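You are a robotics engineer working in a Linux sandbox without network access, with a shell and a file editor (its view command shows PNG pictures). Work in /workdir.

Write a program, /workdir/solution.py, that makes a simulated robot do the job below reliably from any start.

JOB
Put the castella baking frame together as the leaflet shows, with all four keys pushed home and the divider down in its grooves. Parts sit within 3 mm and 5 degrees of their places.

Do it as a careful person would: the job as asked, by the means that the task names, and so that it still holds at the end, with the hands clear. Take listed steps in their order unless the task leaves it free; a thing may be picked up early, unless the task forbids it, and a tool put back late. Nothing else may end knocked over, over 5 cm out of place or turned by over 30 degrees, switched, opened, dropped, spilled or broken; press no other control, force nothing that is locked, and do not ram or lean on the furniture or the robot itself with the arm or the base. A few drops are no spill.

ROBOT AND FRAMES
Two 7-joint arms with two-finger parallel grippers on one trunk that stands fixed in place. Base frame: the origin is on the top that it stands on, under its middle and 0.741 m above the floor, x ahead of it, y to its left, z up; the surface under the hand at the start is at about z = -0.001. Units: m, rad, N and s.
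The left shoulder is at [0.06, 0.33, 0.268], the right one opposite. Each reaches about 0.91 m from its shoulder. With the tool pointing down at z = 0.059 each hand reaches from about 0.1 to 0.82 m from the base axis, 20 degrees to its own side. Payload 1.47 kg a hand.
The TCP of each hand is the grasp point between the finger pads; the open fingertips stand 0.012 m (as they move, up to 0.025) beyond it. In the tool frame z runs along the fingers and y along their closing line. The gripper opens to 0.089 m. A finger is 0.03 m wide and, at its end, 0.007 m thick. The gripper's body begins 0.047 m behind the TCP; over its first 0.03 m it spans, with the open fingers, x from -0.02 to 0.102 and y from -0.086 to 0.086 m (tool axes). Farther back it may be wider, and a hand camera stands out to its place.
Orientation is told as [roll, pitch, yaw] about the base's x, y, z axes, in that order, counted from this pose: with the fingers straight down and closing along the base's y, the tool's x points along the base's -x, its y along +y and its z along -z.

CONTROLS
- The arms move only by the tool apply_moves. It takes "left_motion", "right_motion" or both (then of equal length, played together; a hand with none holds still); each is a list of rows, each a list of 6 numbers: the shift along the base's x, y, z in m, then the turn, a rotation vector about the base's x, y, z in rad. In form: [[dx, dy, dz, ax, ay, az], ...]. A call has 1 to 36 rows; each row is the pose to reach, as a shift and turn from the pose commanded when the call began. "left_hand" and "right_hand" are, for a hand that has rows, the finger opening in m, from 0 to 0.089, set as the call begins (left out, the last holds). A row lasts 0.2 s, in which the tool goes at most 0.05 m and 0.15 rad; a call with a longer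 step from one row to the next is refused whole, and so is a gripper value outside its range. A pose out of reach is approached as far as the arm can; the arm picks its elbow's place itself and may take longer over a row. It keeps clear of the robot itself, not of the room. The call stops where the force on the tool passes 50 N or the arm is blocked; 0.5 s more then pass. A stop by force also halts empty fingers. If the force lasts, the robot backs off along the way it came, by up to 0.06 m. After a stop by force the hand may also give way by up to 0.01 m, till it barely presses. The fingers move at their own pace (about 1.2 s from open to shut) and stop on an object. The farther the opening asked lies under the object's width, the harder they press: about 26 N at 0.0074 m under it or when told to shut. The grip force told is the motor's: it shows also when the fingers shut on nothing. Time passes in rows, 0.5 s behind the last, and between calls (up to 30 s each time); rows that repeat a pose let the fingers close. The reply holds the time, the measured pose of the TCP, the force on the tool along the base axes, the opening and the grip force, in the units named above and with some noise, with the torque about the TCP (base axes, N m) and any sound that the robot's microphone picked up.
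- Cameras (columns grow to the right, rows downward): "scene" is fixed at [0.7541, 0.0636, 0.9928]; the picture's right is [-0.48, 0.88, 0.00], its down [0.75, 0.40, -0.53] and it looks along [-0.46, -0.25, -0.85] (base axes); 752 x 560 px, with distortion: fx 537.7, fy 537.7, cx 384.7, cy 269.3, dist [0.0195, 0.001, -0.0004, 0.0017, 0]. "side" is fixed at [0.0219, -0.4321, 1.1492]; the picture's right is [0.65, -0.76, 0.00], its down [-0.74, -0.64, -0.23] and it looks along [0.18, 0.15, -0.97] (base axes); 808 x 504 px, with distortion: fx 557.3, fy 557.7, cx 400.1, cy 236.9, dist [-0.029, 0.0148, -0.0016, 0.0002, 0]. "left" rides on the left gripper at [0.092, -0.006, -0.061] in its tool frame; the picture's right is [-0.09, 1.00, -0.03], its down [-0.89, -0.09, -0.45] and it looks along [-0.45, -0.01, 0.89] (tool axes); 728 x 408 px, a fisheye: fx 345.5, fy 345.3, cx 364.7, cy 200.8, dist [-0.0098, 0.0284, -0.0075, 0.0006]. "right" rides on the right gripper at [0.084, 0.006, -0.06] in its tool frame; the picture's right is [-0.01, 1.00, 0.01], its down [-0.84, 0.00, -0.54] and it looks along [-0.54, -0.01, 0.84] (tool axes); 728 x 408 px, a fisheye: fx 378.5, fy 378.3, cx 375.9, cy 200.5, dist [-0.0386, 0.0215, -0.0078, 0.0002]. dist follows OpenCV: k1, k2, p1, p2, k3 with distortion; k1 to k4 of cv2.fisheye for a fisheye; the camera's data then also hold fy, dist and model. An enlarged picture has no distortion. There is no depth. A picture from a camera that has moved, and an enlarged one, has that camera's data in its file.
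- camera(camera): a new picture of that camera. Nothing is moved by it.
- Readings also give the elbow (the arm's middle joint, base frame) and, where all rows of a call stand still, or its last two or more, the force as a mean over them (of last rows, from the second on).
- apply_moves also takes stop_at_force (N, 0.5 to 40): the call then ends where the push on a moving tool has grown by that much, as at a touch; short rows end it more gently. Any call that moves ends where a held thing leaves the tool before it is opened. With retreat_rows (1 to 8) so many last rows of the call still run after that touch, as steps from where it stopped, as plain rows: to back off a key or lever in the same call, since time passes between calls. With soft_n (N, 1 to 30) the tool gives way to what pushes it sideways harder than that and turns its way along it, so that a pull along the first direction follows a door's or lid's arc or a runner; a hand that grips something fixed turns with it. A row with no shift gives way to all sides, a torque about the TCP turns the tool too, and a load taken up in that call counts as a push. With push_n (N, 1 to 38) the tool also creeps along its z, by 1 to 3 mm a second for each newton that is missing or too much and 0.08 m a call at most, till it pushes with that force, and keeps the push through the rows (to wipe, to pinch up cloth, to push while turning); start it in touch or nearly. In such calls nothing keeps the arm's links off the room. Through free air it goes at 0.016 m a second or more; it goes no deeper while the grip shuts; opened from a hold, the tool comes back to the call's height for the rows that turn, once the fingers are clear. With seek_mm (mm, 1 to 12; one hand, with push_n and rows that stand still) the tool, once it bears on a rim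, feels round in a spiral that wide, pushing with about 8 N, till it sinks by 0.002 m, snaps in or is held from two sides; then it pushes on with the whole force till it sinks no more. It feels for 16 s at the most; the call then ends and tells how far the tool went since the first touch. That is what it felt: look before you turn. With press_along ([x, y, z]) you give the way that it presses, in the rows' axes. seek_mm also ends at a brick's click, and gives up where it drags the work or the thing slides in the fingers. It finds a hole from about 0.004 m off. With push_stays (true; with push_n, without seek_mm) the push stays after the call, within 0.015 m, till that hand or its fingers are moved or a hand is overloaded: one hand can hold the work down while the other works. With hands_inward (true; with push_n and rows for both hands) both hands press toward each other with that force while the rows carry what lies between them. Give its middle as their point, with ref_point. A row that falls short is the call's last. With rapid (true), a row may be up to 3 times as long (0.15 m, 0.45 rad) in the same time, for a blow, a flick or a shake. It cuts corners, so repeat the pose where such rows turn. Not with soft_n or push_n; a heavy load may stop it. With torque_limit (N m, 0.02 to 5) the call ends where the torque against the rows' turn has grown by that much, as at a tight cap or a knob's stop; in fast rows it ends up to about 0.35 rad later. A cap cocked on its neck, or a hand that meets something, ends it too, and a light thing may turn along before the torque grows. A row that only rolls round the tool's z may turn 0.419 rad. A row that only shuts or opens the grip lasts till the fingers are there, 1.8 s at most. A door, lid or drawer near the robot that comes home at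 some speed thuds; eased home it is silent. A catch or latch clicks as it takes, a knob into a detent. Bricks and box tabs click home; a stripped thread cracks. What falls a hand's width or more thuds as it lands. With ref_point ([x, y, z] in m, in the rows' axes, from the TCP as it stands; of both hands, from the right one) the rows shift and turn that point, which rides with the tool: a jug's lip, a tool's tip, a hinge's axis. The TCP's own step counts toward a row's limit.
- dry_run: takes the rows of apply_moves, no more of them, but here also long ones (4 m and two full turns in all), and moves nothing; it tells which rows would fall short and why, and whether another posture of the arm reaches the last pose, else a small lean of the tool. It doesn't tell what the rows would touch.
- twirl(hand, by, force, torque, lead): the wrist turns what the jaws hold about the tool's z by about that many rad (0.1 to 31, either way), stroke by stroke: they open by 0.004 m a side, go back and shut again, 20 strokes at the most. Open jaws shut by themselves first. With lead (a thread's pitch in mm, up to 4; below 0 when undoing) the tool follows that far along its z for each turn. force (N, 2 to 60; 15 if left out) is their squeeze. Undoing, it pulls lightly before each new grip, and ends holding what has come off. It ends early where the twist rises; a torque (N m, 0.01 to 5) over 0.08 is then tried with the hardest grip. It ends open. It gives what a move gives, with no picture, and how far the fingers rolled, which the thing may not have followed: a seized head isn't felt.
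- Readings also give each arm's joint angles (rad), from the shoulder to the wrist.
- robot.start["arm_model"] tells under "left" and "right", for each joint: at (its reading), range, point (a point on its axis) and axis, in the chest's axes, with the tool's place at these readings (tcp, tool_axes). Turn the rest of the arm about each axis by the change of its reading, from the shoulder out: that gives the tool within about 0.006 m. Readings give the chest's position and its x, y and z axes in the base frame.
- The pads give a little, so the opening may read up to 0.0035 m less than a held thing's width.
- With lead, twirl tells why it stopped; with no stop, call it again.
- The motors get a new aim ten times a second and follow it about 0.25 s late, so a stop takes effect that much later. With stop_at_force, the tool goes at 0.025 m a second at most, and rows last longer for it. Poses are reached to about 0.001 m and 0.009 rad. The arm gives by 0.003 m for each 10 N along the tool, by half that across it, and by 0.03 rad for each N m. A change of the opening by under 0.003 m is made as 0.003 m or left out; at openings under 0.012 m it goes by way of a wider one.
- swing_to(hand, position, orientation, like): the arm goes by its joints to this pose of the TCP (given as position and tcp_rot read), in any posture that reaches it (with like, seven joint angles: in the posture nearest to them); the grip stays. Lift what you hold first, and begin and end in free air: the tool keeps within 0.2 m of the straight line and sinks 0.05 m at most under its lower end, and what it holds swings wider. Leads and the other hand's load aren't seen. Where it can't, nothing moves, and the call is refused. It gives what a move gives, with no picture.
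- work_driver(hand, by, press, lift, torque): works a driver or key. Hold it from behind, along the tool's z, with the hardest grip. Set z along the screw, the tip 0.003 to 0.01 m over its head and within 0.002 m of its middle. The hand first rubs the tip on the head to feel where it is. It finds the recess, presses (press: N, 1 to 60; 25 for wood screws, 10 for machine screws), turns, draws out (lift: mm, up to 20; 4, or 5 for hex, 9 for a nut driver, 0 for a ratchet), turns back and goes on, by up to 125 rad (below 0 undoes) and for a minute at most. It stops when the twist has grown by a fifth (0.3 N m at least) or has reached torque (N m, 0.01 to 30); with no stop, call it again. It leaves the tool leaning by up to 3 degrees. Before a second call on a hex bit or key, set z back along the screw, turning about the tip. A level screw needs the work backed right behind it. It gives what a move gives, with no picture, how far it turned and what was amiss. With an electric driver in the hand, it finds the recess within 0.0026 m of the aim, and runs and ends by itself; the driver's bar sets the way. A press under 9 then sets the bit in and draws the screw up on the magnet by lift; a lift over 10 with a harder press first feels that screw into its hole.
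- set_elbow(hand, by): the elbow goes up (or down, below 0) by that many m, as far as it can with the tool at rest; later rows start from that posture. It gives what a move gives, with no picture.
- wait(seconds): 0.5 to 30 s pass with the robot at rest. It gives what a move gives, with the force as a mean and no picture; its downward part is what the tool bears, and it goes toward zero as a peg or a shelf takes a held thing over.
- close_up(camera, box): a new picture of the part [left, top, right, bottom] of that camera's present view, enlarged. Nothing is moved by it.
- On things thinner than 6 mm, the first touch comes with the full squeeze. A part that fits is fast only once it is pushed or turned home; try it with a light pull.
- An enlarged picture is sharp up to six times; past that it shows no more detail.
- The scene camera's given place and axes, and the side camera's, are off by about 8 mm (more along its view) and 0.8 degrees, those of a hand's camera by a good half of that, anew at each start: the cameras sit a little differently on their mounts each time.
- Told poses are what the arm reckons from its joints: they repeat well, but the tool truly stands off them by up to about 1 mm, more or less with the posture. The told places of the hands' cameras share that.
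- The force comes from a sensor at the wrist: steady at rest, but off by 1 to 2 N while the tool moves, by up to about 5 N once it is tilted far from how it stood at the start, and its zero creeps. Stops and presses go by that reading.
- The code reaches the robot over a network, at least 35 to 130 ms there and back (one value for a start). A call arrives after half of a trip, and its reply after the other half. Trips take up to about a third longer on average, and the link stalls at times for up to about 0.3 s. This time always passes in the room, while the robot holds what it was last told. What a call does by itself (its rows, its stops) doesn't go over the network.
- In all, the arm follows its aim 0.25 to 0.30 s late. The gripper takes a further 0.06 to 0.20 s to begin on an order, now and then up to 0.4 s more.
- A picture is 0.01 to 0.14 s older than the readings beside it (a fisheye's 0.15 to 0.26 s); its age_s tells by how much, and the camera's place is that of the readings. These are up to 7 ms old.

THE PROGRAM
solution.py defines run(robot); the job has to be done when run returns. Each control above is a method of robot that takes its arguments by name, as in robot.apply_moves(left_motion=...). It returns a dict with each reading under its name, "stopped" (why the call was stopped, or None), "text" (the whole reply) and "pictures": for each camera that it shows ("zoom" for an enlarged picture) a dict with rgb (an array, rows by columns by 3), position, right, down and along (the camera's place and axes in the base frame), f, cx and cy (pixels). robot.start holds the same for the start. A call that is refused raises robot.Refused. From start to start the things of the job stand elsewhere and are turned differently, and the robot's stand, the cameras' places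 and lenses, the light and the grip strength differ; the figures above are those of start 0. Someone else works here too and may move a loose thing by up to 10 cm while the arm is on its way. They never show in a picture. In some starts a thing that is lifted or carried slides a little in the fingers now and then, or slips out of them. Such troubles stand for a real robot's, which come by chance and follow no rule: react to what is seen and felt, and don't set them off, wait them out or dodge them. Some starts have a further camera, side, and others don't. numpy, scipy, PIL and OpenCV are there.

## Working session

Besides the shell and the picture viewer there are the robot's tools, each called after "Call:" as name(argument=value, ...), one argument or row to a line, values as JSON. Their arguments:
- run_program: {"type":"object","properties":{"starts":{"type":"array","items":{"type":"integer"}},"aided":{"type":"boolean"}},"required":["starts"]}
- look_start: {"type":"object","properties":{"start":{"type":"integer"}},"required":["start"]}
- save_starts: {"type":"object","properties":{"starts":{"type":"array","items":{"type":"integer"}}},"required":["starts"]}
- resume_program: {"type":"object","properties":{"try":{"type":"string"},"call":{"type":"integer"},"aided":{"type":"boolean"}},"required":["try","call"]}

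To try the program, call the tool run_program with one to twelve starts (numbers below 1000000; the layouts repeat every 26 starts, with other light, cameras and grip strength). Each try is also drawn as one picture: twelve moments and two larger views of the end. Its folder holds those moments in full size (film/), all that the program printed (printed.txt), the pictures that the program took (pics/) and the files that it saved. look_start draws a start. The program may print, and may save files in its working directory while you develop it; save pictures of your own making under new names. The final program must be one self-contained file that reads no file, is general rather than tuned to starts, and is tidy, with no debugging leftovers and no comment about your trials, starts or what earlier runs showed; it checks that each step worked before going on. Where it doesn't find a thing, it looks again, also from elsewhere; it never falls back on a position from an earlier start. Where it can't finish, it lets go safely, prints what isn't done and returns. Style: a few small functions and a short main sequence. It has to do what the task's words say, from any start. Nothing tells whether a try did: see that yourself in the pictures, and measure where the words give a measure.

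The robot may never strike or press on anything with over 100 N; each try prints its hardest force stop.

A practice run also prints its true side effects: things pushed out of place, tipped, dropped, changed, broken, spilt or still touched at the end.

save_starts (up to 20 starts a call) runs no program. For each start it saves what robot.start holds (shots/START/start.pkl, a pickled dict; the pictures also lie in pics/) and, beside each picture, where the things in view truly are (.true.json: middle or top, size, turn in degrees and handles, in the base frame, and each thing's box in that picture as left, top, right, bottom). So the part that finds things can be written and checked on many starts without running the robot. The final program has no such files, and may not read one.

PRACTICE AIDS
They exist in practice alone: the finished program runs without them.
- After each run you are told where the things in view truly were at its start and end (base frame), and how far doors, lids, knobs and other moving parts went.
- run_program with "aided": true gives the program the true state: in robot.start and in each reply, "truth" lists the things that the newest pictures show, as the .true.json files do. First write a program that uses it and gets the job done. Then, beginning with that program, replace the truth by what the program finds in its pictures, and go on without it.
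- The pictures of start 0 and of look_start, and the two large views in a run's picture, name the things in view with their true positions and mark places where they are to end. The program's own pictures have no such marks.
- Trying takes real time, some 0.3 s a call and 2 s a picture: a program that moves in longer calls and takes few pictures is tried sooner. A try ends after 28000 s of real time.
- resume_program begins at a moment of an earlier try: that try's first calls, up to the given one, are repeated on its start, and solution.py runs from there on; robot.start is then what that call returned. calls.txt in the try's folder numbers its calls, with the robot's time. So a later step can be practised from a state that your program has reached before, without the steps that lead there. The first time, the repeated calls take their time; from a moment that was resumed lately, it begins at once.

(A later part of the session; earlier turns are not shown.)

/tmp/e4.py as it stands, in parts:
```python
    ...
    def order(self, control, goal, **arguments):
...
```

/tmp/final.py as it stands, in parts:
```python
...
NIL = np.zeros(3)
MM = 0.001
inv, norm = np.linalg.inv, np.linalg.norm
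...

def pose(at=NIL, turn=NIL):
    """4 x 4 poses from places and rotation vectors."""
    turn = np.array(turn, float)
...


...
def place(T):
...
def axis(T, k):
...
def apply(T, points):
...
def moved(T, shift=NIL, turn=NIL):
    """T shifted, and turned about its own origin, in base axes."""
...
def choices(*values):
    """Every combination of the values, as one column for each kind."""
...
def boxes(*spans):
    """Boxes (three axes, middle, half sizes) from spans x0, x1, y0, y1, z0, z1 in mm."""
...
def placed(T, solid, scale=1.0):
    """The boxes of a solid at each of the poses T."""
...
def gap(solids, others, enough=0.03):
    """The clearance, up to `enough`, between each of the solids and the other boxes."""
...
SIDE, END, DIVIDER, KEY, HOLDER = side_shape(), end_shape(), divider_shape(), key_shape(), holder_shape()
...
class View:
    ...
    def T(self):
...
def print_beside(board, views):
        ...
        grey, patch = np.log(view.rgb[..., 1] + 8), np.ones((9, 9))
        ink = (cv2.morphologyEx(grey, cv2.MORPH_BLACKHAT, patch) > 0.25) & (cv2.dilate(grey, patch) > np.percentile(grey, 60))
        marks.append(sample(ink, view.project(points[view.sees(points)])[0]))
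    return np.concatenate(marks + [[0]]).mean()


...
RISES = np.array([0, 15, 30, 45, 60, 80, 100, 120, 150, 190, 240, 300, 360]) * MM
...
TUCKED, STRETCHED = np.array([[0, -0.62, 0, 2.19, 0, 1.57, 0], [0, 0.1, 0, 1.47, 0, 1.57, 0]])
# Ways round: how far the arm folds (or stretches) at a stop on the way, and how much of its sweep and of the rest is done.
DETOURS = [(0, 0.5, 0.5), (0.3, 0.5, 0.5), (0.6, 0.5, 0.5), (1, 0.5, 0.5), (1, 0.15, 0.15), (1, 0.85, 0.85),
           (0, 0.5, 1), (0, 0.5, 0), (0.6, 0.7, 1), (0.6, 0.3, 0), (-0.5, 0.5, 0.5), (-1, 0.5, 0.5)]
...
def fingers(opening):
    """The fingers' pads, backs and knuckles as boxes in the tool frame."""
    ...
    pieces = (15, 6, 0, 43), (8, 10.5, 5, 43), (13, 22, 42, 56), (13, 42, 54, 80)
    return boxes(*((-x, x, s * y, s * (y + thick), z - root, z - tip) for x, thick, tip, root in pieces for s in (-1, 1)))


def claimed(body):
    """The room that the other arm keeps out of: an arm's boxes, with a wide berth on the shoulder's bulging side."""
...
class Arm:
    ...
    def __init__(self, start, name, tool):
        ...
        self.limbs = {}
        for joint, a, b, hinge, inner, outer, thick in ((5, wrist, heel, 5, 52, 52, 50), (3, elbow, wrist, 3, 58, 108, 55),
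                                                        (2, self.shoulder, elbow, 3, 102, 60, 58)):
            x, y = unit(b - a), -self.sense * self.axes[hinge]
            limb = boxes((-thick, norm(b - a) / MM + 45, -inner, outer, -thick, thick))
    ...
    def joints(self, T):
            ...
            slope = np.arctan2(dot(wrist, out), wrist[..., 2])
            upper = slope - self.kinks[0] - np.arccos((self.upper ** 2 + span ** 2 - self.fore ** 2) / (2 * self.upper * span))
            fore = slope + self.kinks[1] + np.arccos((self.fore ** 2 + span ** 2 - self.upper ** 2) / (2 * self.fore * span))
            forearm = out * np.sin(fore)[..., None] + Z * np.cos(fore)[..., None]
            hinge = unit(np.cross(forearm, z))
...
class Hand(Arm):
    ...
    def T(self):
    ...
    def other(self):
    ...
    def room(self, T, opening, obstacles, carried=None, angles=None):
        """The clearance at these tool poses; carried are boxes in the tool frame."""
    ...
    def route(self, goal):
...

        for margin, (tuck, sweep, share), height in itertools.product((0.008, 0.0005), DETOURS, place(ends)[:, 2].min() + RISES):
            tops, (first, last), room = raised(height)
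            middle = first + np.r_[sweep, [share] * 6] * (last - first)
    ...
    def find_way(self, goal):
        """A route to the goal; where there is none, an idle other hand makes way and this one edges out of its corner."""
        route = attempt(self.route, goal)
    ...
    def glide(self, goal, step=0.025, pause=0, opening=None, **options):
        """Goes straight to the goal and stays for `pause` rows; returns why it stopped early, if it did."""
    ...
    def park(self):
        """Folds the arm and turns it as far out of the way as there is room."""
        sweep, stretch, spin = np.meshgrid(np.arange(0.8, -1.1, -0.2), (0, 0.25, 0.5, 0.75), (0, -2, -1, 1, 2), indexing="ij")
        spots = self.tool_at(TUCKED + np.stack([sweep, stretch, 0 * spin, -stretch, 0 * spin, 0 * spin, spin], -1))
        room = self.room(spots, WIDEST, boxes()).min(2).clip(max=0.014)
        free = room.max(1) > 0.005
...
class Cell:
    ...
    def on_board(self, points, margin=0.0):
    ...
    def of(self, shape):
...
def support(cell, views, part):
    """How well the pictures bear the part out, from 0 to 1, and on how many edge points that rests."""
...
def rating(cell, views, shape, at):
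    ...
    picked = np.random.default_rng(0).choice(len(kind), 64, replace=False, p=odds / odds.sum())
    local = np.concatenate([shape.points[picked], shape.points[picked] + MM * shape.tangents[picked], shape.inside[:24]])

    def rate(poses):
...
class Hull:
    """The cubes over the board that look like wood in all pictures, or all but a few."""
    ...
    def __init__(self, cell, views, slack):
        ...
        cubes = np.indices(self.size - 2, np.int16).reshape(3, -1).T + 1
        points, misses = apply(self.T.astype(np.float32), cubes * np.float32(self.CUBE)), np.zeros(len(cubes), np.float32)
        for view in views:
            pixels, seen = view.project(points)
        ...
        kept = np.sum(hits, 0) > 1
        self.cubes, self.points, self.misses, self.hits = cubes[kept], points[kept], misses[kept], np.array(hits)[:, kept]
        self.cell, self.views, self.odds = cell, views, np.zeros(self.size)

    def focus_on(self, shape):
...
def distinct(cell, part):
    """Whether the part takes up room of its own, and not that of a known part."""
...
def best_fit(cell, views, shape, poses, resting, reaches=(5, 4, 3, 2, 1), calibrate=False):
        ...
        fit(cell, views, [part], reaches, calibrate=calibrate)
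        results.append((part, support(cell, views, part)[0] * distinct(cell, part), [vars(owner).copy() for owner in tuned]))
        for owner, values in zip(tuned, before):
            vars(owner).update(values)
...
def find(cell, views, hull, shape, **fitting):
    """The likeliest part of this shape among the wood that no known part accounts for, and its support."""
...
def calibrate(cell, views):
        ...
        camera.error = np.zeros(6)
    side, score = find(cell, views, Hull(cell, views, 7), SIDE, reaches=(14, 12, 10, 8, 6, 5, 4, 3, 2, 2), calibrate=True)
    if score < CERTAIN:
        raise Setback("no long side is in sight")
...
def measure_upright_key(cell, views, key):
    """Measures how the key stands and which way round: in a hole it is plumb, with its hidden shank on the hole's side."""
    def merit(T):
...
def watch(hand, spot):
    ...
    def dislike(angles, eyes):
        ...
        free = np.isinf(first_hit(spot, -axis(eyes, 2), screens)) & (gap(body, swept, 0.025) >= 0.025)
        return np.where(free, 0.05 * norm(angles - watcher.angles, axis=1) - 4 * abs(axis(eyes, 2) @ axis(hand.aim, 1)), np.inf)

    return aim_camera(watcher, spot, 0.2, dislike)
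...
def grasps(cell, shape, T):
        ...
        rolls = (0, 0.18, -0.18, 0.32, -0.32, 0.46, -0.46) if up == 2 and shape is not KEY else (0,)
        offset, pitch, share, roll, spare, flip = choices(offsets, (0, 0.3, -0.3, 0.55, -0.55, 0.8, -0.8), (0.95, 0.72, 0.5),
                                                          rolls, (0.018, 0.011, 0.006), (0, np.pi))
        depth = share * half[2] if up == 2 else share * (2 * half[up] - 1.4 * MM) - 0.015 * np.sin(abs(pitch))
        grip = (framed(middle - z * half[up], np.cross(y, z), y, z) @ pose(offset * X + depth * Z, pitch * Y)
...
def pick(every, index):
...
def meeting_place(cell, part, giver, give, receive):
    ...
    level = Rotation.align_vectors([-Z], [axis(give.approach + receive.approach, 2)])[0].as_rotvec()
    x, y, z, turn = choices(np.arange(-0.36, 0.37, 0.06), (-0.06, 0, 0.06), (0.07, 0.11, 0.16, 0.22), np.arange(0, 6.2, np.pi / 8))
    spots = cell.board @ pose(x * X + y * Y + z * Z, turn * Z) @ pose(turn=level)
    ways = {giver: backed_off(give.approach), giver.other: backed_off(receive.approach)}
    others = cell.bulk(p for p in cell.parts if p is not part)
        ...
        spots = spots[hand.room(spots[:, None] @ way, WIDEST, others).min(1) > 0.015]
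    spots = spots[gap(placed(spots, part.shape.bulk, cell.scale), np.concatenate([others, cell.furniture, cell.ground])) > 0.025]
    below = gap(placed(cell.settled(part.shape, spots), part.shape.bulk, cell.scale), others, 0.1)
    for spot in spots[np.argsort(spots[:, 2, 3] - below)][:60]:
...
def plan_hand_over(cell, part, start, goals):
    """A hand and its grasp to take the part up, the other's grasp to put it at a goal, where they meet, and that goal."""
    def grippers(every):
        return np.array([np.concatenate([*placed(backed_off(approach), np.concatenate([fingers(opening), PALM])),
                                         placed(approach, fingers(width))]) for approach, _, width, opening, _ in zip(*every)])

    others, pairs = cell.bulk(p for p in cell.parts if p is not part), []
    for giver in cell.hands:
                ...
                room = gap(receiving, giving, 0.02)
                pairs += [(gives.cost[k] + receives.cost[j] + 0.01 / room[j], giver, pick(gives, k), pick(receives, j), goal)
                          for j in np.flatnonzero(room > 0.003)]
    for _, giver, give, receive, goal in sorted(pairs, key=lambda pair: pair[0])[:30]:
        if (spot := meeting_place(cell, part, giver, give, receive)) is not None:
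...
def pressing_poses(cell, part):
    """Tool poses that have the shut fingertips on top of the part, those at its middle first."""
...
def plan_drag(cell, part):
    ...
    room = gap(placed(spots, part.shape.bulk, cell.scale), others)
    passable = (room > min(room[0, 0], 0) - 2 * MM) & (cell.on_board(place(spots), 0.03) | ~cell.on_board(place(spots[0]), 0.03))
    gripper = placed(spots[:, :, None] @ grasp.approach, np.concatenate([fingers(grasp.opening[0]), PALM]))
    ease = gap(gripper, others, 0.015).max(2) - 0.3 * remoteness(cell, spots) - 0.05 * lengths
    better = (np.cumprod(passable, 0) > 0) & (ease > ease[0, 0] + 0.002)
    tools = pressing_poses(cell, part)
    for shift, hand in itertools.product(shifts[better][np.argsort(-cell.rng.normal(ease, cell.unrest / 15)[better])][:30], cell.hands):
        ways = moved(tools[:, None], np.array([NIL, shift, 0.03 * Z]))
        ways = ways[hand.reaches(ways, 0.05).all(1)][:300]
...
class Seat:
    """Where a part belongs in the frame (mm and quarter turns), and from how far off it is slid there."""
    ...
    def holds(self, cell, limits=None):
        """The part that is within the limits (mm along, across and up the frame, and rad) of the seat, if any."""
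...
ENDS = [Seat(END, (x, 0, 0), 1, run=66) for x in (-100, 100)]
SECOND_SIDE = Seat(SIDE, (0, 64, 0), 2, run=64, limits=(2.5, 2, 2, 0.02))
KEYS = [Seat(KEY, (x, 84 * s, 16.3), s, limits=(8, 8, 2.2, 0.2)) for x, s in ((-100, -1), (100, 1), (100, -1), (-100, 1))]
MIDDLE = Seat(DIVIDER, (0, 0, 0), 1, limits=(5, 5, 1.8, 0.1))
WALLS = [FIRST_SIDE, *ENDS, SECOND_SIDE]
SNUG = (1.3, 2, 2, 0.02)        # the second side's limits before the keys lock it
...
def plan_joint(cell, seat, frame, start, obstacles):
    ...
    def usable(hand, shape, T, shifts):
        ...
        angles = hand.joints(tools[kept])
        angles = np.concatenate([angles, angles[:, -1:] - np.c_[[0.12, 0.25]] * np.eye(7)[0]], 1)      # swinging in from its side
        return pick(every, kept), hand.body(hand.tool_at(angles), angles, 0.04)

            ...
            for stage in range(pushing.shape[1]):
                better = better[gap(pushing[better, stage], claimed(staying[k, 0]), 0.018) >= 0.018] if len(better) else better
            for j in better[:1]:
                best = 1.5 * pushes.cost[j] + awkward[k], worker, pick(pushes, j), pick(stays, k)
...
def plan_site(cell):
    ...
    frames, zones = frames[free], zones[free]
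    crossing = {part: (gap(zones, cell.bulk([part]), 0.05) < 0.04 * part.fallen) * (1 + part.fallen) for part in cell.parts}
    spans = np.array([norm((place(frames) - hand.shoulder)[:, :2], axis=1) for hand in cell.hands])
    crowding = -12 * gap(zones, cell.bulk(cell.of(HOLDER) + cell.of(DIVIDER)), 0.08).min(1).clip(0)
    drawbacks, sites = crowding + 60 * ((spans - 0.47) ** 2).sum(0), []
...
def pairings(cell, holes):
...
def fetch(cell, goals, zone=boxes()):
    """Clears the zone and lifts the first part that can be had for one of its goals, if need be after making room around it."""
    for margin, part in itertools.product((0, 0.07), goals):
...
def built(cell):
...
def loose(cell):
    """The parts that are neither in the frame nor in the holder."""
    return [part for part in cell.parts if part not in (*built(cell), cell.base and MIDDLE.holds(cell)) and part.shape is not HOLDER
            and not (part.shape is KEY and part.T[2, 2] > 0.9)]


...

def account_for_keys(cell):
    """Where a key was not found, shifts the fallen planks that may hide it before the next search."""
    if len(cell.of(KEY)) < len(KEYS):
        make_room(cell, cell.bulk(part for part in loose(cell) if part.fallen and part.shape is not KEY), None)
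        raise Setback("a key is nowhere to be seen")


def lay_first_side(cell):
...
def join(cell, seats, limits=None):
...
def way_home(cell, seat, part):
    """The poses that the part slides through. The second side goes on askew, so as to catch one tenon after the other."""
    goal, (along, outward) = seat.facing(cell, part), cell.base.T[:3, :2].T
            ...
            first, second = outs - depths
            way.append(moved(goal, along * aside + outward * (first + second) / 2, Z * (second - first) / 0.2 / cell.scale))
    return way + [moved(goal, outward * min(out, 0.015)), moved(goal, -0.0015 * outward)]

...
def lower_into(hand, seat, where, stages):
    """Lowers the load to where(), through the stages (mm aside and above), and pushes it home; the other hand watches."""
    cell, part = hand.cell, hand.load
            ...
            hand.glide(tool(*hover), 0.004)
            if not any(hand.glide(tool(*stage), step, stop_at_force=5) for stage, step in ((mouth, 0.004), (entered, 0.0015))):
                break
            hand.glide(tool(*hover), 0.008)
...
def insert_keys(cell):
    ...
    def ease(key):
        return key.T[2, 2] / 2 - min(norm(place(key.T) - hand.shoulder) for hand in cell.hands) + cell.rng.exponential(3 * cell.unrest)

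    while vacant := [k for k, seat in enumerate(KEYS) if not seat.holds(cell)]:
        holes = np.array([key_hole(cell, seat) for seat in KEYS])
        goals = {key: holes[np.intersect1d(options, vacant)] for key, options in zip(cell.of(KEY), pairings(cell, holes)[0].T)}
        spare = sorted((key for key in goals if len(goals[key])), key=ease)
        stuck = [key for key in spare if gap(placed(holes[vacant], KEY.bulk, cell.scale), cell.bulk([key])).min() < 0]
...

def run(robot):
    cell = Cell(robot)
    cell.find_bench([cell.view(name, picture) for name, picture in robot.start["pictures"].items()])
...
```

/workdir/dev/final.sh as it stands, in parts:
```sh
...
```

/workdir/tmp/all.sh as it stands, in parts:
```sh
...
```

```bash
cd /workdir && cp -r dev tmp/dev_before_tidy && cat > tmp/e.py <<'EOF'
from ed import *
sub(P2,'''        ink = (cv2.morphologyEx(grey, cv2.MORPH_BLACKHAT, patch) > 0.25) & (cv2.dilate(grey, patch) > np.percentile(grey, 60))
''','''        pale = cv2.dilate(grey, patch) > np.percentile(grey, 60)
        ink = pale & (cv2.morphologyEx(grey, cv2.MORPH_BLACKHAT, patch) > 0.25)
''')
sub(P3,'''# Ways round: how far the arm folds (or stretches) at a stop on the way, and how much of its sweep and of the rest is done.
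''','''# Stops on a way round: how far the arm folds (or stretches) there, and how much of its sweep and of the rest is done.
''')
sub(P3,'''    return boxes(*((-x, x, s * y, s * (y + thick), z - root, z - tip) for x, thick, tip, root in pieces for s in (-1, 1)))
''','''    return boxes(*((-x, x, s * y, s * (y + thick), z - root, z - tip)
                   for x, thick, tip, root in pieces for s in (-1, 1)))
''')
sub(P3,'''        for joint, a, b, hinge, inner, outer, thick in ((5, wrist, heel, 5, 52, 52, 50), (3, elbow, wrist, 3, 58, 108, 55),
''','''        for joint, a, b, hinge, inner, outer, thick in ((5, wrist, heel, 5, 52, 52, 50),
                                                        (3, elbow, wrist, 3, 58, 108, 55),
''')
sub(P3,'''            upper = slope - self.kinks[0] - np.arccos((self.upper ** 2 + span ** 2 - self.fore ** 2) / (2 * self.upper * span))
            fore = slope + self.kinks[1] + np.arccos((self.fore ** 2 + span ** 2 - self.upper ** 2) / (2 * self.fore * span))
''','''            upper = slope - self.kinks[0] - corner_angle(self.upper, span, self.fore)
            fore = slope + self.kinks[1] + corner_angle(self.fore, span, self.upper)
''')
sub(P1,'''def pose(at=NIL, turn=NIL):
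''','''def corner_angle(a, b, opposite):
    """The angle between the sides a and b of a triangle."""
    return np.arccos((a ** 2 + b ** 2 - opposite ** 2) / (2 * a * b))


def pose(at=NIL, turn=NIL):
''')
sub(P3,'''"""A route to the goal; where there is none, an idle other hand makes way and this one edges out of its corner."""''',
'''"""A route to the goal; where there is none, an idle other hand makes way and this one edges out."""''')
sub(P3,'''        for margin, (tuck, sweep, share), height in itertools.product((0.008, 0.0005), DETOURS, place(ends)[:, 2].min() + RISES):
''','''        heights = place(ends)[:, 2].min() + RISES
        for margin, (tuck, sweep, share), height in itertools.product((0.008, 0.0005), DETOURS, heights):
''')
sub(P3,'''np.meshgrid(np.arange(0.8, -1.1, -0.2), (0, 0.25, 0.5, 0.75), (0, -2, -1, 1, 2), indexing="ij")
''','''np.meshgrid(np.arange(0.8, -1.1, -0.2), (0, 0.25, 0.5, 0.75), (0, -2, -1, 1, 2),
                                           indexing="ij")
''')
sub(P4,'''    local = np.concatenate([shape.points[picked], shape.points[picked] + MM * shape.tangents[picked], shape.inside[:24]])
''','''    local = np.concatenate([shape.points[picked], (shape.points + MM * shape.tangents)[picked], shape.inside[:24]])
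''')
sub(P4,'''        points, misses = apply(self.T.astype(np.float32), cubes * np.float32(self.CUBE)), np.zeros(len(cubes), np.float32)
''','''        points = apply(self.T.astype(np.float32), cubes * np.float32(self.CUBE))
        misses = np.zeros(len(cubes), np.float32)
''')
sub(P4,'''        self.cubes, self.points, self.misses, self.hits = cubes[kept], points[kept], misses[kept], np.array(hits)[:, kept]
        self.cell, self.views, self.odds = cell, views, np.zeros(self.size)
''','''        self.cubes, self.points, self.misses = cubes[kept], points[kept], misses[kept]
        self.cell, self.views, self.hits, self.odds = cell, views, np.array(hits)[:, kept], np.zeros(self.size)
''')
sub(P4,'''        results.append((part, support(cell, views, part)[0] * distinct(cell, part), [vars(owner).copy() for owner in tuned]))
''','''        score = support(cell, views, part)[0] * distinct(cell, part)
        results.append((part, score, [vars(owner).copy() for owner in tuned]))
''')
sub(P4,'''    side, score = find(cell, views, Hull(cell, views, 7), SIDE, reaches=(14, 12, 10, 8, 6, 5, 4, 3, 2, 2), calibrate=True)
''','''    reaches = 14, 12, 10, 8, 6, 5, 4, 3, 2, 2
    side, score = find(cell, views, Hull(cell, views, 7), SIDE, reaches=reaches, calibrate=True)
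''')
sub(P4,'''"""Measures how the key stands and which way round: in a hole it is plumb, with its hidden shank on the hole's side."""''',
'''"""Measures how the key stands and which way round: in a hole it is plumb, its hidden shank on the hole's side."""''')
sub(P4,'''        return np.where(free, 0.05 * norm(angles - watcher.angles, axis=1) - 4 * abs(axis(eyes, 2) @ axis(hand.aim, 1)), np.inf)
''','''        sideways = abs(axis(eyes, 2) @ axis(hand.aim, 1))
        return np.where(free, 0.05 * norm(angles - watcher.angles, axis=1) - 4 * sideways, np.inf)
''')
sub(P5,'''        offset, pitch, share, roll, spare, flip = choices(offsets, (0, 0.3, -0.3, 0.55, -0.55, 0.8, -0.8), (0.95, 0.72, 0.5),
                                                          rolls, (0.018, 0.011, 0.006), (0, np.pi))
''','''        offset, pitch, share, roll, spare, flip = choices(offsets, (0, 0.3, -0.3, 0.55, -0.55, 0.8, -0.8),
                                                          (0.95, 0.72, 0.5), rolls, (0.018, 0.011, 0.006), (0, np.pi))
''')
sub(P5,'''(0.07, 0.11, 0.16, 0.22), np.arange(0, 6.2, np.pi / 8))
''','''(0.07, 0.11, 0.16, 0.22),
                            np.arange(0, 6.2, np.pi / 8))
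''')
sub(P5,'''    spots = spots[gap(placed(spots, part.shape.bulk, cell.scale), np.concatenate([others, cell.furniture, cell.ground])) > 0.025]
''','''    obstacles = np.concatenate([others, cell.furniture, cell.ground])
    spots = spots[gap(placed(spots, part.shape.bulk, cell.scale), obstacles) > 0.025]
''')
sub(P5,'''"""A hand and its grasp to take the part up, the other's grasp to put it at a goal, where they meet, and that goal."""''',
'''"""A hand, its grasp to take the part up, the other's grasp to put it at a goal, where they meet, and the goal."""''')
sub(P5,'''placed(approach, fingers(width))]) for approach, _, width, opening, _ in zip(*every)])
''','''placed(approach, fingers(width))])
                         for approach, _, width, opening, _ in zip(*every)])
''')
sub(P5,'''                pairs += [(gives.cost[k] + receives.cost[j] + 0.01 / room[j], giver, pick(gives, k), pick(receives, j), goal)
                          for j in np.flatnonzero(room > 0.003)]
''','''                for j in np.flatnonzero(room > 0.003):
                    cost = gives.cost[k] + receives.cost[j] + 0.01 / room[j]
                    pairs.append((cost, giver, pick(gives, k), pick(receives, j), goal))
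''')
sub(P5,'''    passable = (room > min(room[0, 0], 0) - 2 * MM) & (cell.on_board(place(spots), 0.03) | ~cell.on_board(place(spots[0]), 0.03))
''','''    aboard = cell.on_board(place(spots), 0.03)
    passable = (room > min(room[0, 0], 0) - 2 * MM) & (aboard | ~aboard[0])
''')
sub(P5,'''    tools = pressing_poses(cell, part)
    for shift, hand in itertools.product(shifts[better][np.argsort(-cell.rng.normal(ease, cell.unrest / 15)[better])][:30], cell.hands):
''','''    tools, order = pressing_poses(cell, part), np.argsort(-cell.rng.normal(ease, cell.unrest / 15)[better])
    for shift, hand in itertools.product(shifts[better][order[:30]], cell.hands):
''')
sub(P6,'''KEYS = [Seat(KEY, (x, 84 * s, 16.3), s, limits=(8, 8, 2.2, 0.2)) for x, s in ((-100, -1), (100, 1), (100, -1), (-100, 1))]
''','''# Holes and grooves fix the keys and the divider sideways, so it is their depth that is checked closely.
KEYS = [Seat(KEY, (x, 84 * s, 16.3), s, limits=(8, 8, 2.2, 0.2))
        for x, s in ((-100, -1), (100, 1), (100, -1), (-100, 1))]
''')
sub(P6,'''        angles = np.concatenate([angles, angles[:, -1:] - np.c_[[0.12, 0.25]] * np.eye(7)[0]], 1)      # swinging in from its side
''','''        swinging_in = angles[:, -1:] - np.c_[[0.12, 0.25]] * np.eye(7)[0]
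        angles = np.concatenate([angles, swinging_in], 1)
''')
sub(P6,'''                better = better[gap(pushing[better, stage], claimed(staying[k, 0]), 0.018) >= 0.018] if len(better) else better
''','''                if len(better):
                    better = better[gap(pushing[better, stage], claimed(staying[k, 0]), 0.018) >= 0.018]
''')
sub(P6,''' * (1 + part.fallen) for part in cell.parts}
''',''' * (1 + part.fallen)
                for part in cell.parts}
''')
sub(P6,'''"""Clears the zone and lifts the first part that can be had for one of its goals, if need be after making room around it."""''',
'''"""Clears the zone and lifts the first part that can be had for one of its goals, making room if need be."""''')
sub(P6,'''    return [part for part in cell.parts if part not in (*built(cell), cell.base and MIDDLE.holds(cell)) and part.shape is not HOLDER
            and not (part.shape is KEY and part.T[2, 2] > 0.9)]
''','''    staying = *built(cell), cell.base and MIDDLE.holds(cell), *cell.of(HOLDER)
    return [part for part in cell.parts if part not in staying and not (part.shape is KEY and part.T[2, 2] > 0.9)]
''')
sub(P6,'''"""The poses that the part slides through. The second side goes on askew, so as to catch one tenon after the other."""''',
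'''"""The poses that the part slides through. The second side goes on askew, to catch one tenon after the other."""''')
sub(P6,'''            way.append(moved(goal, along * aside + outward * (first + second) / 2, Z * (second - first) / 0.2 / cell.scale))
''','''            skew = (second - first) / 0.2 / cell.scale
            way.append(moved(goal, along * aside + outward * (first + second) / 2, Z * skew))
''')
sub(P6,'''"""Lowers the load to where(), through the stages (mm aside and above), and pushes it home; the other hand watches."""''',
'''"""Lowers the load to where() by stages (mm aside and above) and pushes it home, while the other hand watches."""''')
sub(P6,'''            if not any(hand.glide(tool(*stage), step, stop_at_force=5) for stage, step in ((mouth, 0.004), (entered, 0.0015))):
''','''            descent = (mouth, 0.004), (entered, 0.0015)
            if not any(hand.glide(tool(*stage), step, stop_at_force=5) for stage, step in descent):
''')
sub(P6,'''        return key.T[2, 2] / 2 - min(norm(place(key.T) - hand.shoulder) for hand in cell.hands) + cell.rng.exponential(3 * cell.unrest)
''','''        distance = min(norm(place(key.T) - hand.shoulder) for hand in cell.hands)
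        return key.T[2, 2] / 2 - distance + cell.rng.exponential(3 * cell.unrest)
''')
sub(P6,'''        goals = {key: holes[np.intersect1d(options, vacant)] for key, options in zip(cell.of(KEY), pairings(cell, holes)[0].T)}
''','''        orders, _ = pairings(cell, holes)
        goals = {key: holes[np.intersect1d(options, vacant)] for key, options in zip(cell.of(KEY), orders.T)}
''')
sub(P6,'''def run(robot):
''','''def assemble(cell):
    """The leaflet's five steps; each passes over what is done already."""
    account_for_keys(cell)
    lay_first_side(cell)
    join(cell, ENDS)
    join(cell, [SECOND_SIDE], None if any(seat.holds(cell) for seat in KEYS) else SNUG)
    insert_keys(cell)
    insert_divider(cell)


def run(robot):
    """Looks and builds in rounds till a look shows the frame whole; rounds without progress vary their choices."""
''')
sub(P6,'''            account_for_keys(cell)
            lay_first_side(cell)
            join(cell, ENDS)
            join(cell, [SECOND_SIDE], None if any(seat.holds(cell) for seat in KEYS) else SNUG)
            insert_keys(cell)
            insert_divider(cell)
        except''','''            assemble(cell)
        except''')
EOF
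PYTHONPATH=$PYTHONPATH:tmp python tmp/e.py && grep -n -E '.{121,}' dev/p[0-9]_*.py | grep -v 'note('; dev/final.sh tmp/final.py; dev/build.sh dev/dbg.py && bash tmp/all.sh 2>&1 | tail; bash tmp/all.sh tmp/drop.py 2>&1 | tail
```

```text
1945 tmp/final.py
ok: 26
ok: 26
```

Call:
run_program(
  starts=[208,209,210,211,212,213,214,215,216,217],
  aided=true,
)

```text
start 208: the program ran to its end; ended at 665 s after 366 calls; force stops 0; side effects: none; picture: runs/038_start208/film.png
truly, at the start (base frame, m): long frame side middle [0.353, -0.108, 0.045], turned -5.0 degrees; short frame end middle [0.318, -0.405, 0.045], turned 75.0 degrees; long frame side middle [0.423, 0.081, 0.045], turned -61.0 degrees; loaf divider middle [0.298, -0.482, 0.045], turned 95.0 degrees; frame key middle [0.233, -0.57, 0.059], turned -91.0 degrees; frame key middle [0.291, -0.571, 0.059], turned -91.0 degrees; short frame end middle [0.361, -0.283, 0.045], turned 112.0 degrees; frame key middle [0.35, -0.572, 0.059], turned -91.0 degrees; frame key middle [0.409, -0.573, 0.059], turned -91.0 degrees; green prep board middle [0.338, -0.206, 0.005], turned -96.0 degrees; leaflet middle [0.614, -0.271, 0.132], turned -98.0 degrees; key holder middle [0.317, -0.571, 0.034], turned -91.0 degrees
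truly, at the end (base frame, m): long frame side middle [0.405, 0.095, 0.045], turned 173.0 degrees; short frame end middle [0.301, 0.044, 0.045], turned 173.0 degrees; long frame side middle [0.39, -0.03, 0.045], turned -7.0 degrees; loaf divider middle [0.398, 0.033, 0.045], turned 173.0 degrees; frame key middle [0.311, 0.126, 0.061], turned -7.0 degrees; frame key middle [0.504, 0.104, 0.061], turned -7.0 degrees; short frame end middle [0.494, 0.021, 0.045], turned 173.0 degrees; frame key middle [0.292, -0.038, 0.061], turned 173.0 degrees; frame key middle [0.484, -0.061, 0.061], turned 173.0 degrees; key holder middle [0.317, -0.571, 0.034], turned -91.0 degrees
Setback: a long side slipped out of the left hand.
The frame is together.
calls 366 pictures 86 real 1126 cpu 74

start 209: the program ran to its end; ended at 574 s after 318 calls; force stops 0; side effects: none; picture: runs/038_start209/film.png
truly, at the start (base frame, m): long frame side middle [0.539, -0.056, 0.045], turned -160.0 degrees; short frame end middle [0.327, -0.065, 0.045], turned -8.0 degrees; long frame side middle [0.904, -0.153, 0.045], turned -9.0 degrees; loaf divider middle [0.282, -0.075, 0.045], turned 162.0 degrees; frame key middle [0.2, -0.142, 0.059], turned 2.0 degrees; frame key middle [0.203, -0.085, 0.059], turned 15.0 degrees; short frame end middle [0.734, -0.07, 0.045], turned -17.0 degrees; frame key middle [0.188, -0.03, 0.059], turned 15.0 degrees; frame key middle [0.172, 0.025, 0.059], turned 15.0 degrees; leaflet middle [0.527, -0.336, 0.133], turned 178.0 degrees; green prep board middle [0.537, -0.057, 0.006], turned 178.0 degrees; key holder middle [0.196, -0.061, 0.035], turned 15.0 degrees
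truly, at the end (base frame, m): long frame side middle [0.404, -0.025, 0.045], turned -93.0 degrees; short frame end middle [0.47, 0.067, 0.045], turned 87.0 degrees; long frame side middle [0.527, -0.031, 0.045], turned 87.0 degrees; loaf divider middle [0.466, -0.028, 0.045], turned -93.0 degrees; frame key middle [0.55, 0.063, 0.061], turned -93.0 degrees; frame key middle [0.541, -0.127, 0.061], turned -93.0 degrees; short frame end middle [0.46, -0.122, 0.045], turned 87.0 degrees; frame key middle [0.38, -0.118, 0.061], turned 87.0 degrees; frame key middle [0.389, 0.07, 0.061], turned 87.0 degrees; leaflet middle [0.527, -0.336, 0.133], turned 178.0 degrees; open biscuit bag middle [0.21, -0.703, 0.121], turned -78.0 degrees; bag sealer power button middle [0.487, -0.735, 0.14], slid to -0.0 (shut 0.0, open 0.004); open biscuit bag middle [0.291, -0.808, 0.121], turned -77.0 degrees
truly, parts that move: bag sealer power button slides from 0 (shut) to 4 (open) mm: -0 at the start, -0 to -0 on the way, -0 at the end
The frame is together.
calls 318 pictures 75 real 983 cpu 59

start 210: the program ran to its end; ended at 629 s after 363 calls; force stops 0; side effects: none; picture: runs/038_start210/film.png
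truly, at the start (base frame, m): long frame side middle [0.543, 0.03, 0.035], turned 55.0 degrees; short frame end middle [0.307, -0.012, 0.035], turned 7.0 degrees; long frame side middle [0.837, 0.026, 0.035], turned 98.0 degrees; loaf divider middle [0.261, -0.027, 0.035], turned 21.0 degrees; frame key middle [0.162, -0.148, 0.049], turned 8.0 degrees; frame key middle [0.172, -0.099, 0.049], turned 9.0 degrees; short frame end middle [0.718, 0.058, 0.035], turned -49.0 degrees; frame key middle [0.163, -0.043, 0.049], turned 9.0 degrees; frame key middle [0.174, 0.016, 0.048], turned -1.0 degrees; leaflet middle [0.568, -0.243, 0.123], turned -168.0 degrees; green prep board middle [0.508, 0.03, -0.004], turned -168.0 degrees; key holder middle [0.168, -0.074, 0.025], turned 9.0 degrees
truly, at the end (base frame, m): long frame side middle [0.397, 0.007, 0.035], turned -77.0 degrees; short frame end middle [0.476, -0.071, 0.035], turned 103.0 degrees; long frame side middle [0.516, 0.034, 0.035], turned 103.0 degrees; loaf divider middle [0.457, 0.02, 0.035], turned 103.0 degrees; frame key middle [0.514, 0.13, 0.051], turned -77.0 degrees; frame key middle [0.398, -0.089, 0.051], turned 102.0 degrees; short frame end middle [0.436, 0.112, 0.035], turned 103.0 degrees; frame key middle [0.555, -0.054, 0.051], turned -77.0 degrees; frame key middle [0.358, 0.094, 0.051], turned 103.0 degrees; open biscuit bag middle [0.427, -0.643, 0.112], turned -67.0 degrees; open biscuit bag middle [0.393, -0.78, 0.112], turned -75.0 degrees; leaflet middle [0.568, -0.243, 0.123], turned -168.0 degrees
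truly, parts that move: bag sealer power button slides from 0 (shut) to 4 (open) mm: -0 at the start, -0 to -0 on the way, -0 at the end
Setback: a key is not where it was.
The frame is together.
calls 363 pictures 88 real 1080 cpu 74

start 211: the program ran to its end; ended at 598 s after 331 calls; force stops 0; side effects: none; picture: runs/038_start211/film.png
truly, at the start (base frame, m): long frame side middle [0.354, 0.206, 0.04], turned -2.0 degrees; short frame end middle [0.473, 0.001, 0.04], turned 10.0 degrees; long frame side middle [0.288, 0.578, 0.04], turned -133.0 degrees; loaf divider middle [0.362, -0.101, 0.04], turned -62.0 degrees; frame key middle [0.489, -0.167, 0.054], turned 93.0 degrees; frame key middle [0.43, -0.17, 0.054], turned 93.0 degrees; short frame end middle [0.31, 0.389, 0.04], turned 108.0 degrees; frame key middle [0.371, -0.173, 0.054], turned 93.0 degrees; frame key middle [0.313, -0.176, 0.054], turned 93.0 degrees; leaflet middle [0.602, 0.201, 0.127], turned -84.0 degrees; key holder middle [0.404, -0.171, 0.029], turned 93.0 degrees; green prep board middle [0.324, 0.17, 0.0], turned -84.0 degrees
truly, at the end (base frame, m): long frame side middle [0.42, 0.1, 0.04], turned 95.0 degrees; short frame end middle [0.366, -0.002, 0.04], turned -85.0 degrees; long frame side middle [0.295, 0.09, 0.04], turned -85.0 degrees; loaf divider middle [0.358, 0.095, 0.04], turned -85.0 degrees; frame key middle [0.448, 0.005, 0.056], turned -85.0 degrees; frame key middle [0.432, 0.199, 0.056], turned -85.0 degrees; short frame end middle [0.349, 0.192, 0.04], turned 95.0 degrees; frame key middle [0.283, -0.009, 0.056], turned 95.0 degrees; frame key middle [0.267, 0.186, 0.056], turned 95.0 degrees
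The frame is together.
calls 331 pictures 75 real 1010 cpu 58

start 212: the program ran to its end; ended at 535 s after 312 calls; force stops 0; side effects: none; picture: runs/038_start212/film.png
truly, at the start (base frame, m): long frame side middle [0.55, -0.033, 0.04], turned -4.0 degrees; short frame end middle [0.322, -0.02, 0.04], turned 10.0 degrees; long frame side middle [0.785, 0.027, 0.04], turned 101.0 degrees; loaf divider middle [0.268, -0.033, 0.04], turned -153.0 degrees; frame key middle [0.236, -0.131, 0.054], turned 23.0 degrees; frame key middle [0.213, -0.076, 0.054], turned 23.0 degrees; short frame end middle [0.618, 0.042, 0.04], turned 64.0 degrees; frame key middle [0.189, -0.02, 0.054], turned 23.0 degrees; frame key middle [0.166, 0.036, 0.054], turned 23.0 degrees; leaflet middle [0.579, -0.248, 0.126], turned -169.0 degrees; key holder middle [0.202, -0.051, 0.029], turned 23.0 degrees; green prep board middle [0.527, 0.027, -0.001], turned -169.0 degrees
truly, at the end (base frame, m): long frame side middle [0.407, 0.003, 0.04], turned -79.0 degrees; short frame end middle [0.49, -0.082, 0.04], turned -79.0 degrees; long frame side middle [0.534, 0.028, 0.04], turned 101.0 degrees; loaf divider middle [0.472, 0.016, 0.04], turned -79.0 degrees; frame key middle [0.536, 0.13, 0.056], turned -79.0 degrees; frame key middle [0.406, -0.099, 0.056], turned 101.0 degrees; short frame end middle [0.452, 0.114, 0.04], turned 101.0 degrees; frame key middle [0.369, 0.097, 0.056], turned 101.0 degrees; frame key middle [0.573, -0.066, 0.056], turned -79.0 degrees; open biscuit bag middle [0.354, -0.688, 0.113], turned -73.0 degrees; open biscuit bag middle [0.419, -0.773, 0.113], turned 101.0 degrees; bag sealer power button middle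 [0.629, -0.646, 0.133], slid to -0.0 (shut 0.0, open 0.004); leaflet middle [0.579, -0.248, 0.126], turned -169.0 degrees
truly, parts that move: bag sealer power button slides from 0 (shut) to 4 (open) mm: -0 at the start, -0 to -0 on the way, -0 at the end
The frame is together.
calls 312 pictures 75 real 932 cpu 58

start 213: the program ran to its end; ended at 548 s after 320 calls; force stops 0; side effects: none; picture: runs/038_start213/film.png
truly, at the start (base frame, m): long frame side middle [0.417, -0.005, 0.034], turned -84.0 degrees; short frame end middle [0.297, -0.026, 0.034], turned 15.0 degrees; long frame side middle [0.841, 0.066, 0.034], turned 100.0 degrees; loaf divider middle [0.236, -0.048, 0.034], turned 177.0 degrees; frame key middle [0.192, -0.153, 0.048], turned 17.0 degrees; frame key middle [0.178, -0.098, 0.048], turned 14.0 degrees; short frame end middle [0.618, 0.01, 0.034], turned 104.0 degrees; frame key middle [0.164, -0.043, 0.048], turned 14.0 degrees; frame key middle [0.15, 0.011, 0.048], turned 14.0 degrees; leaflet middle [0.572, -0.23, 0.123], turned -167.0 degrees; green prep board middle [0.487, 0.042, -0.004], turned -166.0 degrees; key holder middle [0.172, -0.074, 0.024], turned 14.0 degrees
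truly, at the end (base frame, m): long frame side middle [0.363, 0.029, 0.034], turned -77.0 degrees; short frame end middle [0.444, -0.048, 0.034], turned 103.0 degrees; long frame side middle [0.481, 0.057, 0.034], turned 103.0 degrees; loaf divider middle [0.423, 0.043, 0.034], turned 103.0 degrees; frame key middle [0.478, 0.152, 0.05], turned -77.0 degrees; frame key middle [0.366, -0.067, 0.05], turned 103.0 degrees; short frame end middle [0.401, 0.134, 0.034], turned -76.0 degrees; frame key middle [0.521, -0.03, 0.05], turned -77.0 degrees; frame key middle [0.323, 0.115, 0.05], turned 103.0 degrees; open biscuit bag middle [0.361, -0.682, 0.167], turned -75.0 degrees; leaflet middle [0.572, -0.23, 0.123], turned -167.0 degrees
truly, parts that move: bag sealer power button slides from 0 (shut) to 4 (open) mm: -0 at the start, -0 to -0 on the way, -0 at the end
The frame is together.
calls 320 pictures 75 real 944 cpu 58

start 214: the program ran to its end; ended at 594 s after 324 calls; force stops 0; side effects: none; picture: runs/038_start214/film.png
truly, at the start (base frame, m): long frame side middle [0.474, 0.322, 0.04], turned -174.0 degrees; short frame end middle [0.55, 0.232, 0.04], turned 135.0 degrees; long frame side middle [0.144, 0.157, 0.04], turned -125.0 degrees; loaf divider middle [0.706, 0.264, 0.04], turned 15.0 degrees; frame key middle [0.752, 0.39, 0.055], turned -171.0 degrees; frame key middle [0.762, 0.33, 0.055], turned -171.0 degrees; short frame end middle [0.326, 0.129, 0.04], turned 125.0 degrees; frame key middle [0.772, 0.269, 0.055], turned -171.0 degrees; frame key middle [0.781, 0.209, 0.055], turned -176.0 degrees; leaflet middle [0.385, 0.448, 0.125], turned 15.0 degrees; green prep board middle [0.458, 0.177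, -0.001], turned 15.0 degrees
truly, at the end (base frame, m): long frame side middle [0.424, 0.161, 0.04], turned -165.0 degrees; short frame end middle [0.537, 0.123, 0.04], turned -166.0 degrees; long frame side middle [0.457, 0.035, 0.04], turned 14.0 degrees; loaf divider middle [0.441, 0.098, 0.04], turned -166.0 degrees; frame key middle [0.559, 0.04, 0.057], turned -165.0 degrees; frame key middle [0.516, 0.207, 0.057], turned 15.0 degrees; short frame end middle [0.342, 0.073, 0.04], turned 14.0 degrees; frame key middle [0.32, 0.156, 0.057], turned 14.0 degrees; frame key middle [0.363, -0.011, 0.057], turned -166.0 degrees; leaflet middle [0.385, 0.448, 0.125], turned 15.0 degrees; key holder middle [0.767, 0.303, 0.029], turned -171.0 degrees
The frame is together.
calls 324 pictures 75 real 969 cpu 60

start 215: the program ran to its end; ended at 1716 s after 912 calls; force stops 0; side effects: none; picture: runs/038_start215/film.png
truly, at the start (base frame, m): long frame side middle [0.491, -0.199, 0.036], turned 4.0 degrees; short frame end middle [0.276, -0.152, 0.036], turned -16.0 degrees; long frame side middle [0.83, -0.316, 0.036], turned 111.0 degrees; loaf divider middle [0.238, -0.137, 0.036], turned 152.0 degrees; frame key middle [0.09, -0.207, 0.05], turned -19.0 degrees; frame key middle [0.109, -0.154, 0.05], turned -19.0 degrees; short frame end middle [0.494, -0.282, 0.036], turned -67.0 degrees; frame key middle [0.128, -0.1, 0.05], turned -19.0 degrees; frame key middle [0.147, -0.047, 0.05], turned -19.0 degrees; leaflet middle [0.383, -0.445, 0.124], turned 165.0 degrees; green prep board middle [0.486, -0.177, -0.003], turned 167.0 degrees; bag sealer power button middle [0.289, -0.832, 0.131], slid to -0.0 (shut 0.0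, open 0.004)
truly, at the end (base frame, m): long frame side middle [0.553, -0.131, 0.036], turned 83.0 degrees; short frame end middle [0.504, -0.031, 0.036], turned -97.0 degrees; long frame side middle [0.432, -0.116, 0.036], turned -97.0 degrees; loaf divider middle [0.493, -0.124, 0.036], turned 83.0 degrees; frame key middle [0.424, -0.021, 0.052], turned 83.0 degrees; frame key middle [0.583, -0.04, 0.052], turned -97.0 degrees; short frame end middle [0.481, -0.217, 0.036], turned 83.0 degrees; frame key middle [0.561, -0.226, 0.052], turned -97.0 degrees; frame key middle [0.402, -0.207, 0.052], turned 83.0 degrees; leaflet middle [0.383, -0.445, 0.124], turned 165.0 degrees; bag sealer power button middle [0.289, -0.832, 0.131], slid to -0.0 (shut 0.0, open 0.004); open biscuit bag middle [0.059, -0.735, 0.111], turned -122.0 degrees; bag sealer arm middle [0.282, -0.968, 0.25], turned to -0.0 degrees (shut 0.0, open 24.0)
truly, parts that move: bag sealer power button slides from 0 (shut) to 4 (open) mm: -0 at the start, -0 to -0 on the way, -0 at the end; bag sealer arm turns from 0 (shut) to 24 (open) degrees: -0 at the start, -0 to -0 on the way, -0 at the end
Setback: a short end is not where it was.
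Setback: a short end is not where it was.
Setback: a short end is not where it was.
Setback: a short end is not where it was.
Setback: a short end is not where it was.
Setback: a short end is not where it was.
Setback: a short end is not where it was.
Setback: a short end is not where it was.
Setback: a short end is not where it was.
Setback: a short end slipped out of the left hand.
The frame is together.
calls 912 pictures 227 real 2646 cpu 279

start 216: the program ran to its end; ended at 662 s after 373 calls; force stops 0; side effects: none; picture: runs/038_start216/film.png
truly, at the start (base frame, m): long frame side middle [0.505, -0.176, 0.041], turned 171.0 degrees; short frame end middle [0.361, -0.087, 0.041], turned -21.0 degrees; long frame side middle [0.883, -0.167, 0.041], turned -167.0 degrees; loaf divider middle [0.291, -0.074, 0.041], turned 173.0 degrees; frame key middle [0.187, -0.155, 0.056], turned -24.0 degrees; frame key middle [0.201, -0.1, 0.056], turned -13.0 degrees; short frame end middle [0.598, -0.097, 0.041], turned 85.0 degrees; frame key middle [0.194, -0.04, 0.056], turned -14.0 degrees; frame key middle [0.209, 0.022, 0.056], turned -10.0 degrees; leaflet middle [0.519, -0.361, 0.124], turned 173.0 degrees; key holder middle [0.185, -0.074, 0.029], turned -14.0 degrees; green prep board middle [0.555, -0.083, -0.002], turned 173.0 degrees
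truly, at the end (base frame, m): long frame side middle [0.436, -0.027, 0.041], turned -97.0 degrees; short frame end middle [0.516, 0.069, 0.041], turned -97.0 degrees; long frame side middle [0.571, -0.044, 0.041], turned 83.0 degrees; loaf divider middle [0.505, -0.036, 0.041], turned -97.0 degrees; frame key middle [0.605, 0.058, 0.058], turned -97.0 degrees; frame key middle [0.58, -0.151, 0.058], turned -97.0 degrees; short frame end middle [0.491, -0.14, 0.041], turned 83.0 degrees; frame key middle [0.402, -0.128, 0.058], turned 83.0 degrees; frame key middle [0.428, 0.079, 0.058], turned 83.0 degrees; leaflet middle [0.519, -0.361, 0.124], turned 173.0 degrees; open biscuit bag middle [0.191, -0.69, 0.113], turned -128.0 degrees; bag sealer power button middle [0.443, -0.754, 0.132], slid to -0.0 (shut 0.0, open 0.004)
truly, parts that move: bag sealer power button slides from 0 (shut) to 4 (open) mm: -0 at the start, -0 to -0 on the way, -0 at the end
Setback: a key is not where it was.
The frame is together.
calls 373 pictures 91 real 1116 cpu 76

start 217: the program ran to its end; ended at 761 s after 433 calls; force stops 0; side effects: none; picture: runs/038_start217/film.png
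truly, at the start (base frame, m): long frame side middle [0.478, 0.069, 0.045], turned 50.0 degrees; short frame end middle [0.35, -0.002, 0.045], turned -6.0 degrees; long frame side middle [0.886, 0.057, 0.045], turned 21.0 degrees; loaf divider middle [0.276, -0.027, 0.045], turned 14.0 degrees; frame key middle [0.193, -0.123, 0.06], turned 40.0 degrees; frame key middle [0.188, -0.078, 0.06], turned 33.0 degrees; short frame end middle [0.694, 0.106, 0.045], turned 3.0 degrees; frame key middle [0.156, -0.028, 0.06], turned 33.0 degrees; frame key middle [0.124, 0.021, 0.06], turned 33.0 degrees; leaflet middle [0.582, -0.197, 0.132], turned -166.0 degrees; green prep board middle [0.51, 0.074, 0.005], turned -166.0 degrees; key holder middle [0.174, -0.056, 0.035], turned 33.0 degrees
truly, at the end (base frame, m): long frame side middle [0.42, 0.02, 0.045], turned -76.0 degrees; short frame end middle [0.457, 0.131, 0.045], turned -75.0 degrees; long frame side middle [0.543, 0.053, 0.045], turned 105.0 degrees; loaf divider middle [0.482, 0.037, 0.045], turned -75.0 degrees; frame key middle [0.537, 0.153, 0.062], turned -75.0 degrees; frame key middle [0.425, -0.08, 0.062], turned 104.0 degrees; short frame end middle [0.506, -0.058, 0.045], turned 105.0 degrees; frame key middle [0.376, 0.109, 0.062], turned 105.0 degrees; frame key middle [0.586, -0.036, 0.062], turned -75.0 degrees; open biscuit bag middle [0.446, -0.615, 0.12], turned -60.0 degrees; leaflet middle [0.582, -0.197, 0.132], turned -166.0 degrees; open biscuit bag middle [0.45, -0.729, 0.12], turned -76.0 degrees
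truly, parts that move: bag sealer power button slides from 0 (shut) to 4 (open) mm: -0 at the start, -0 to -0 on the way, -0 at the end
Setback: the key has been moved.
Setback: a key slipped out of the right hand.
Setback: a divider slipped out of the left hand.
The frame is together.
calls 433 pictures 112 real 1296 cpu 96
```

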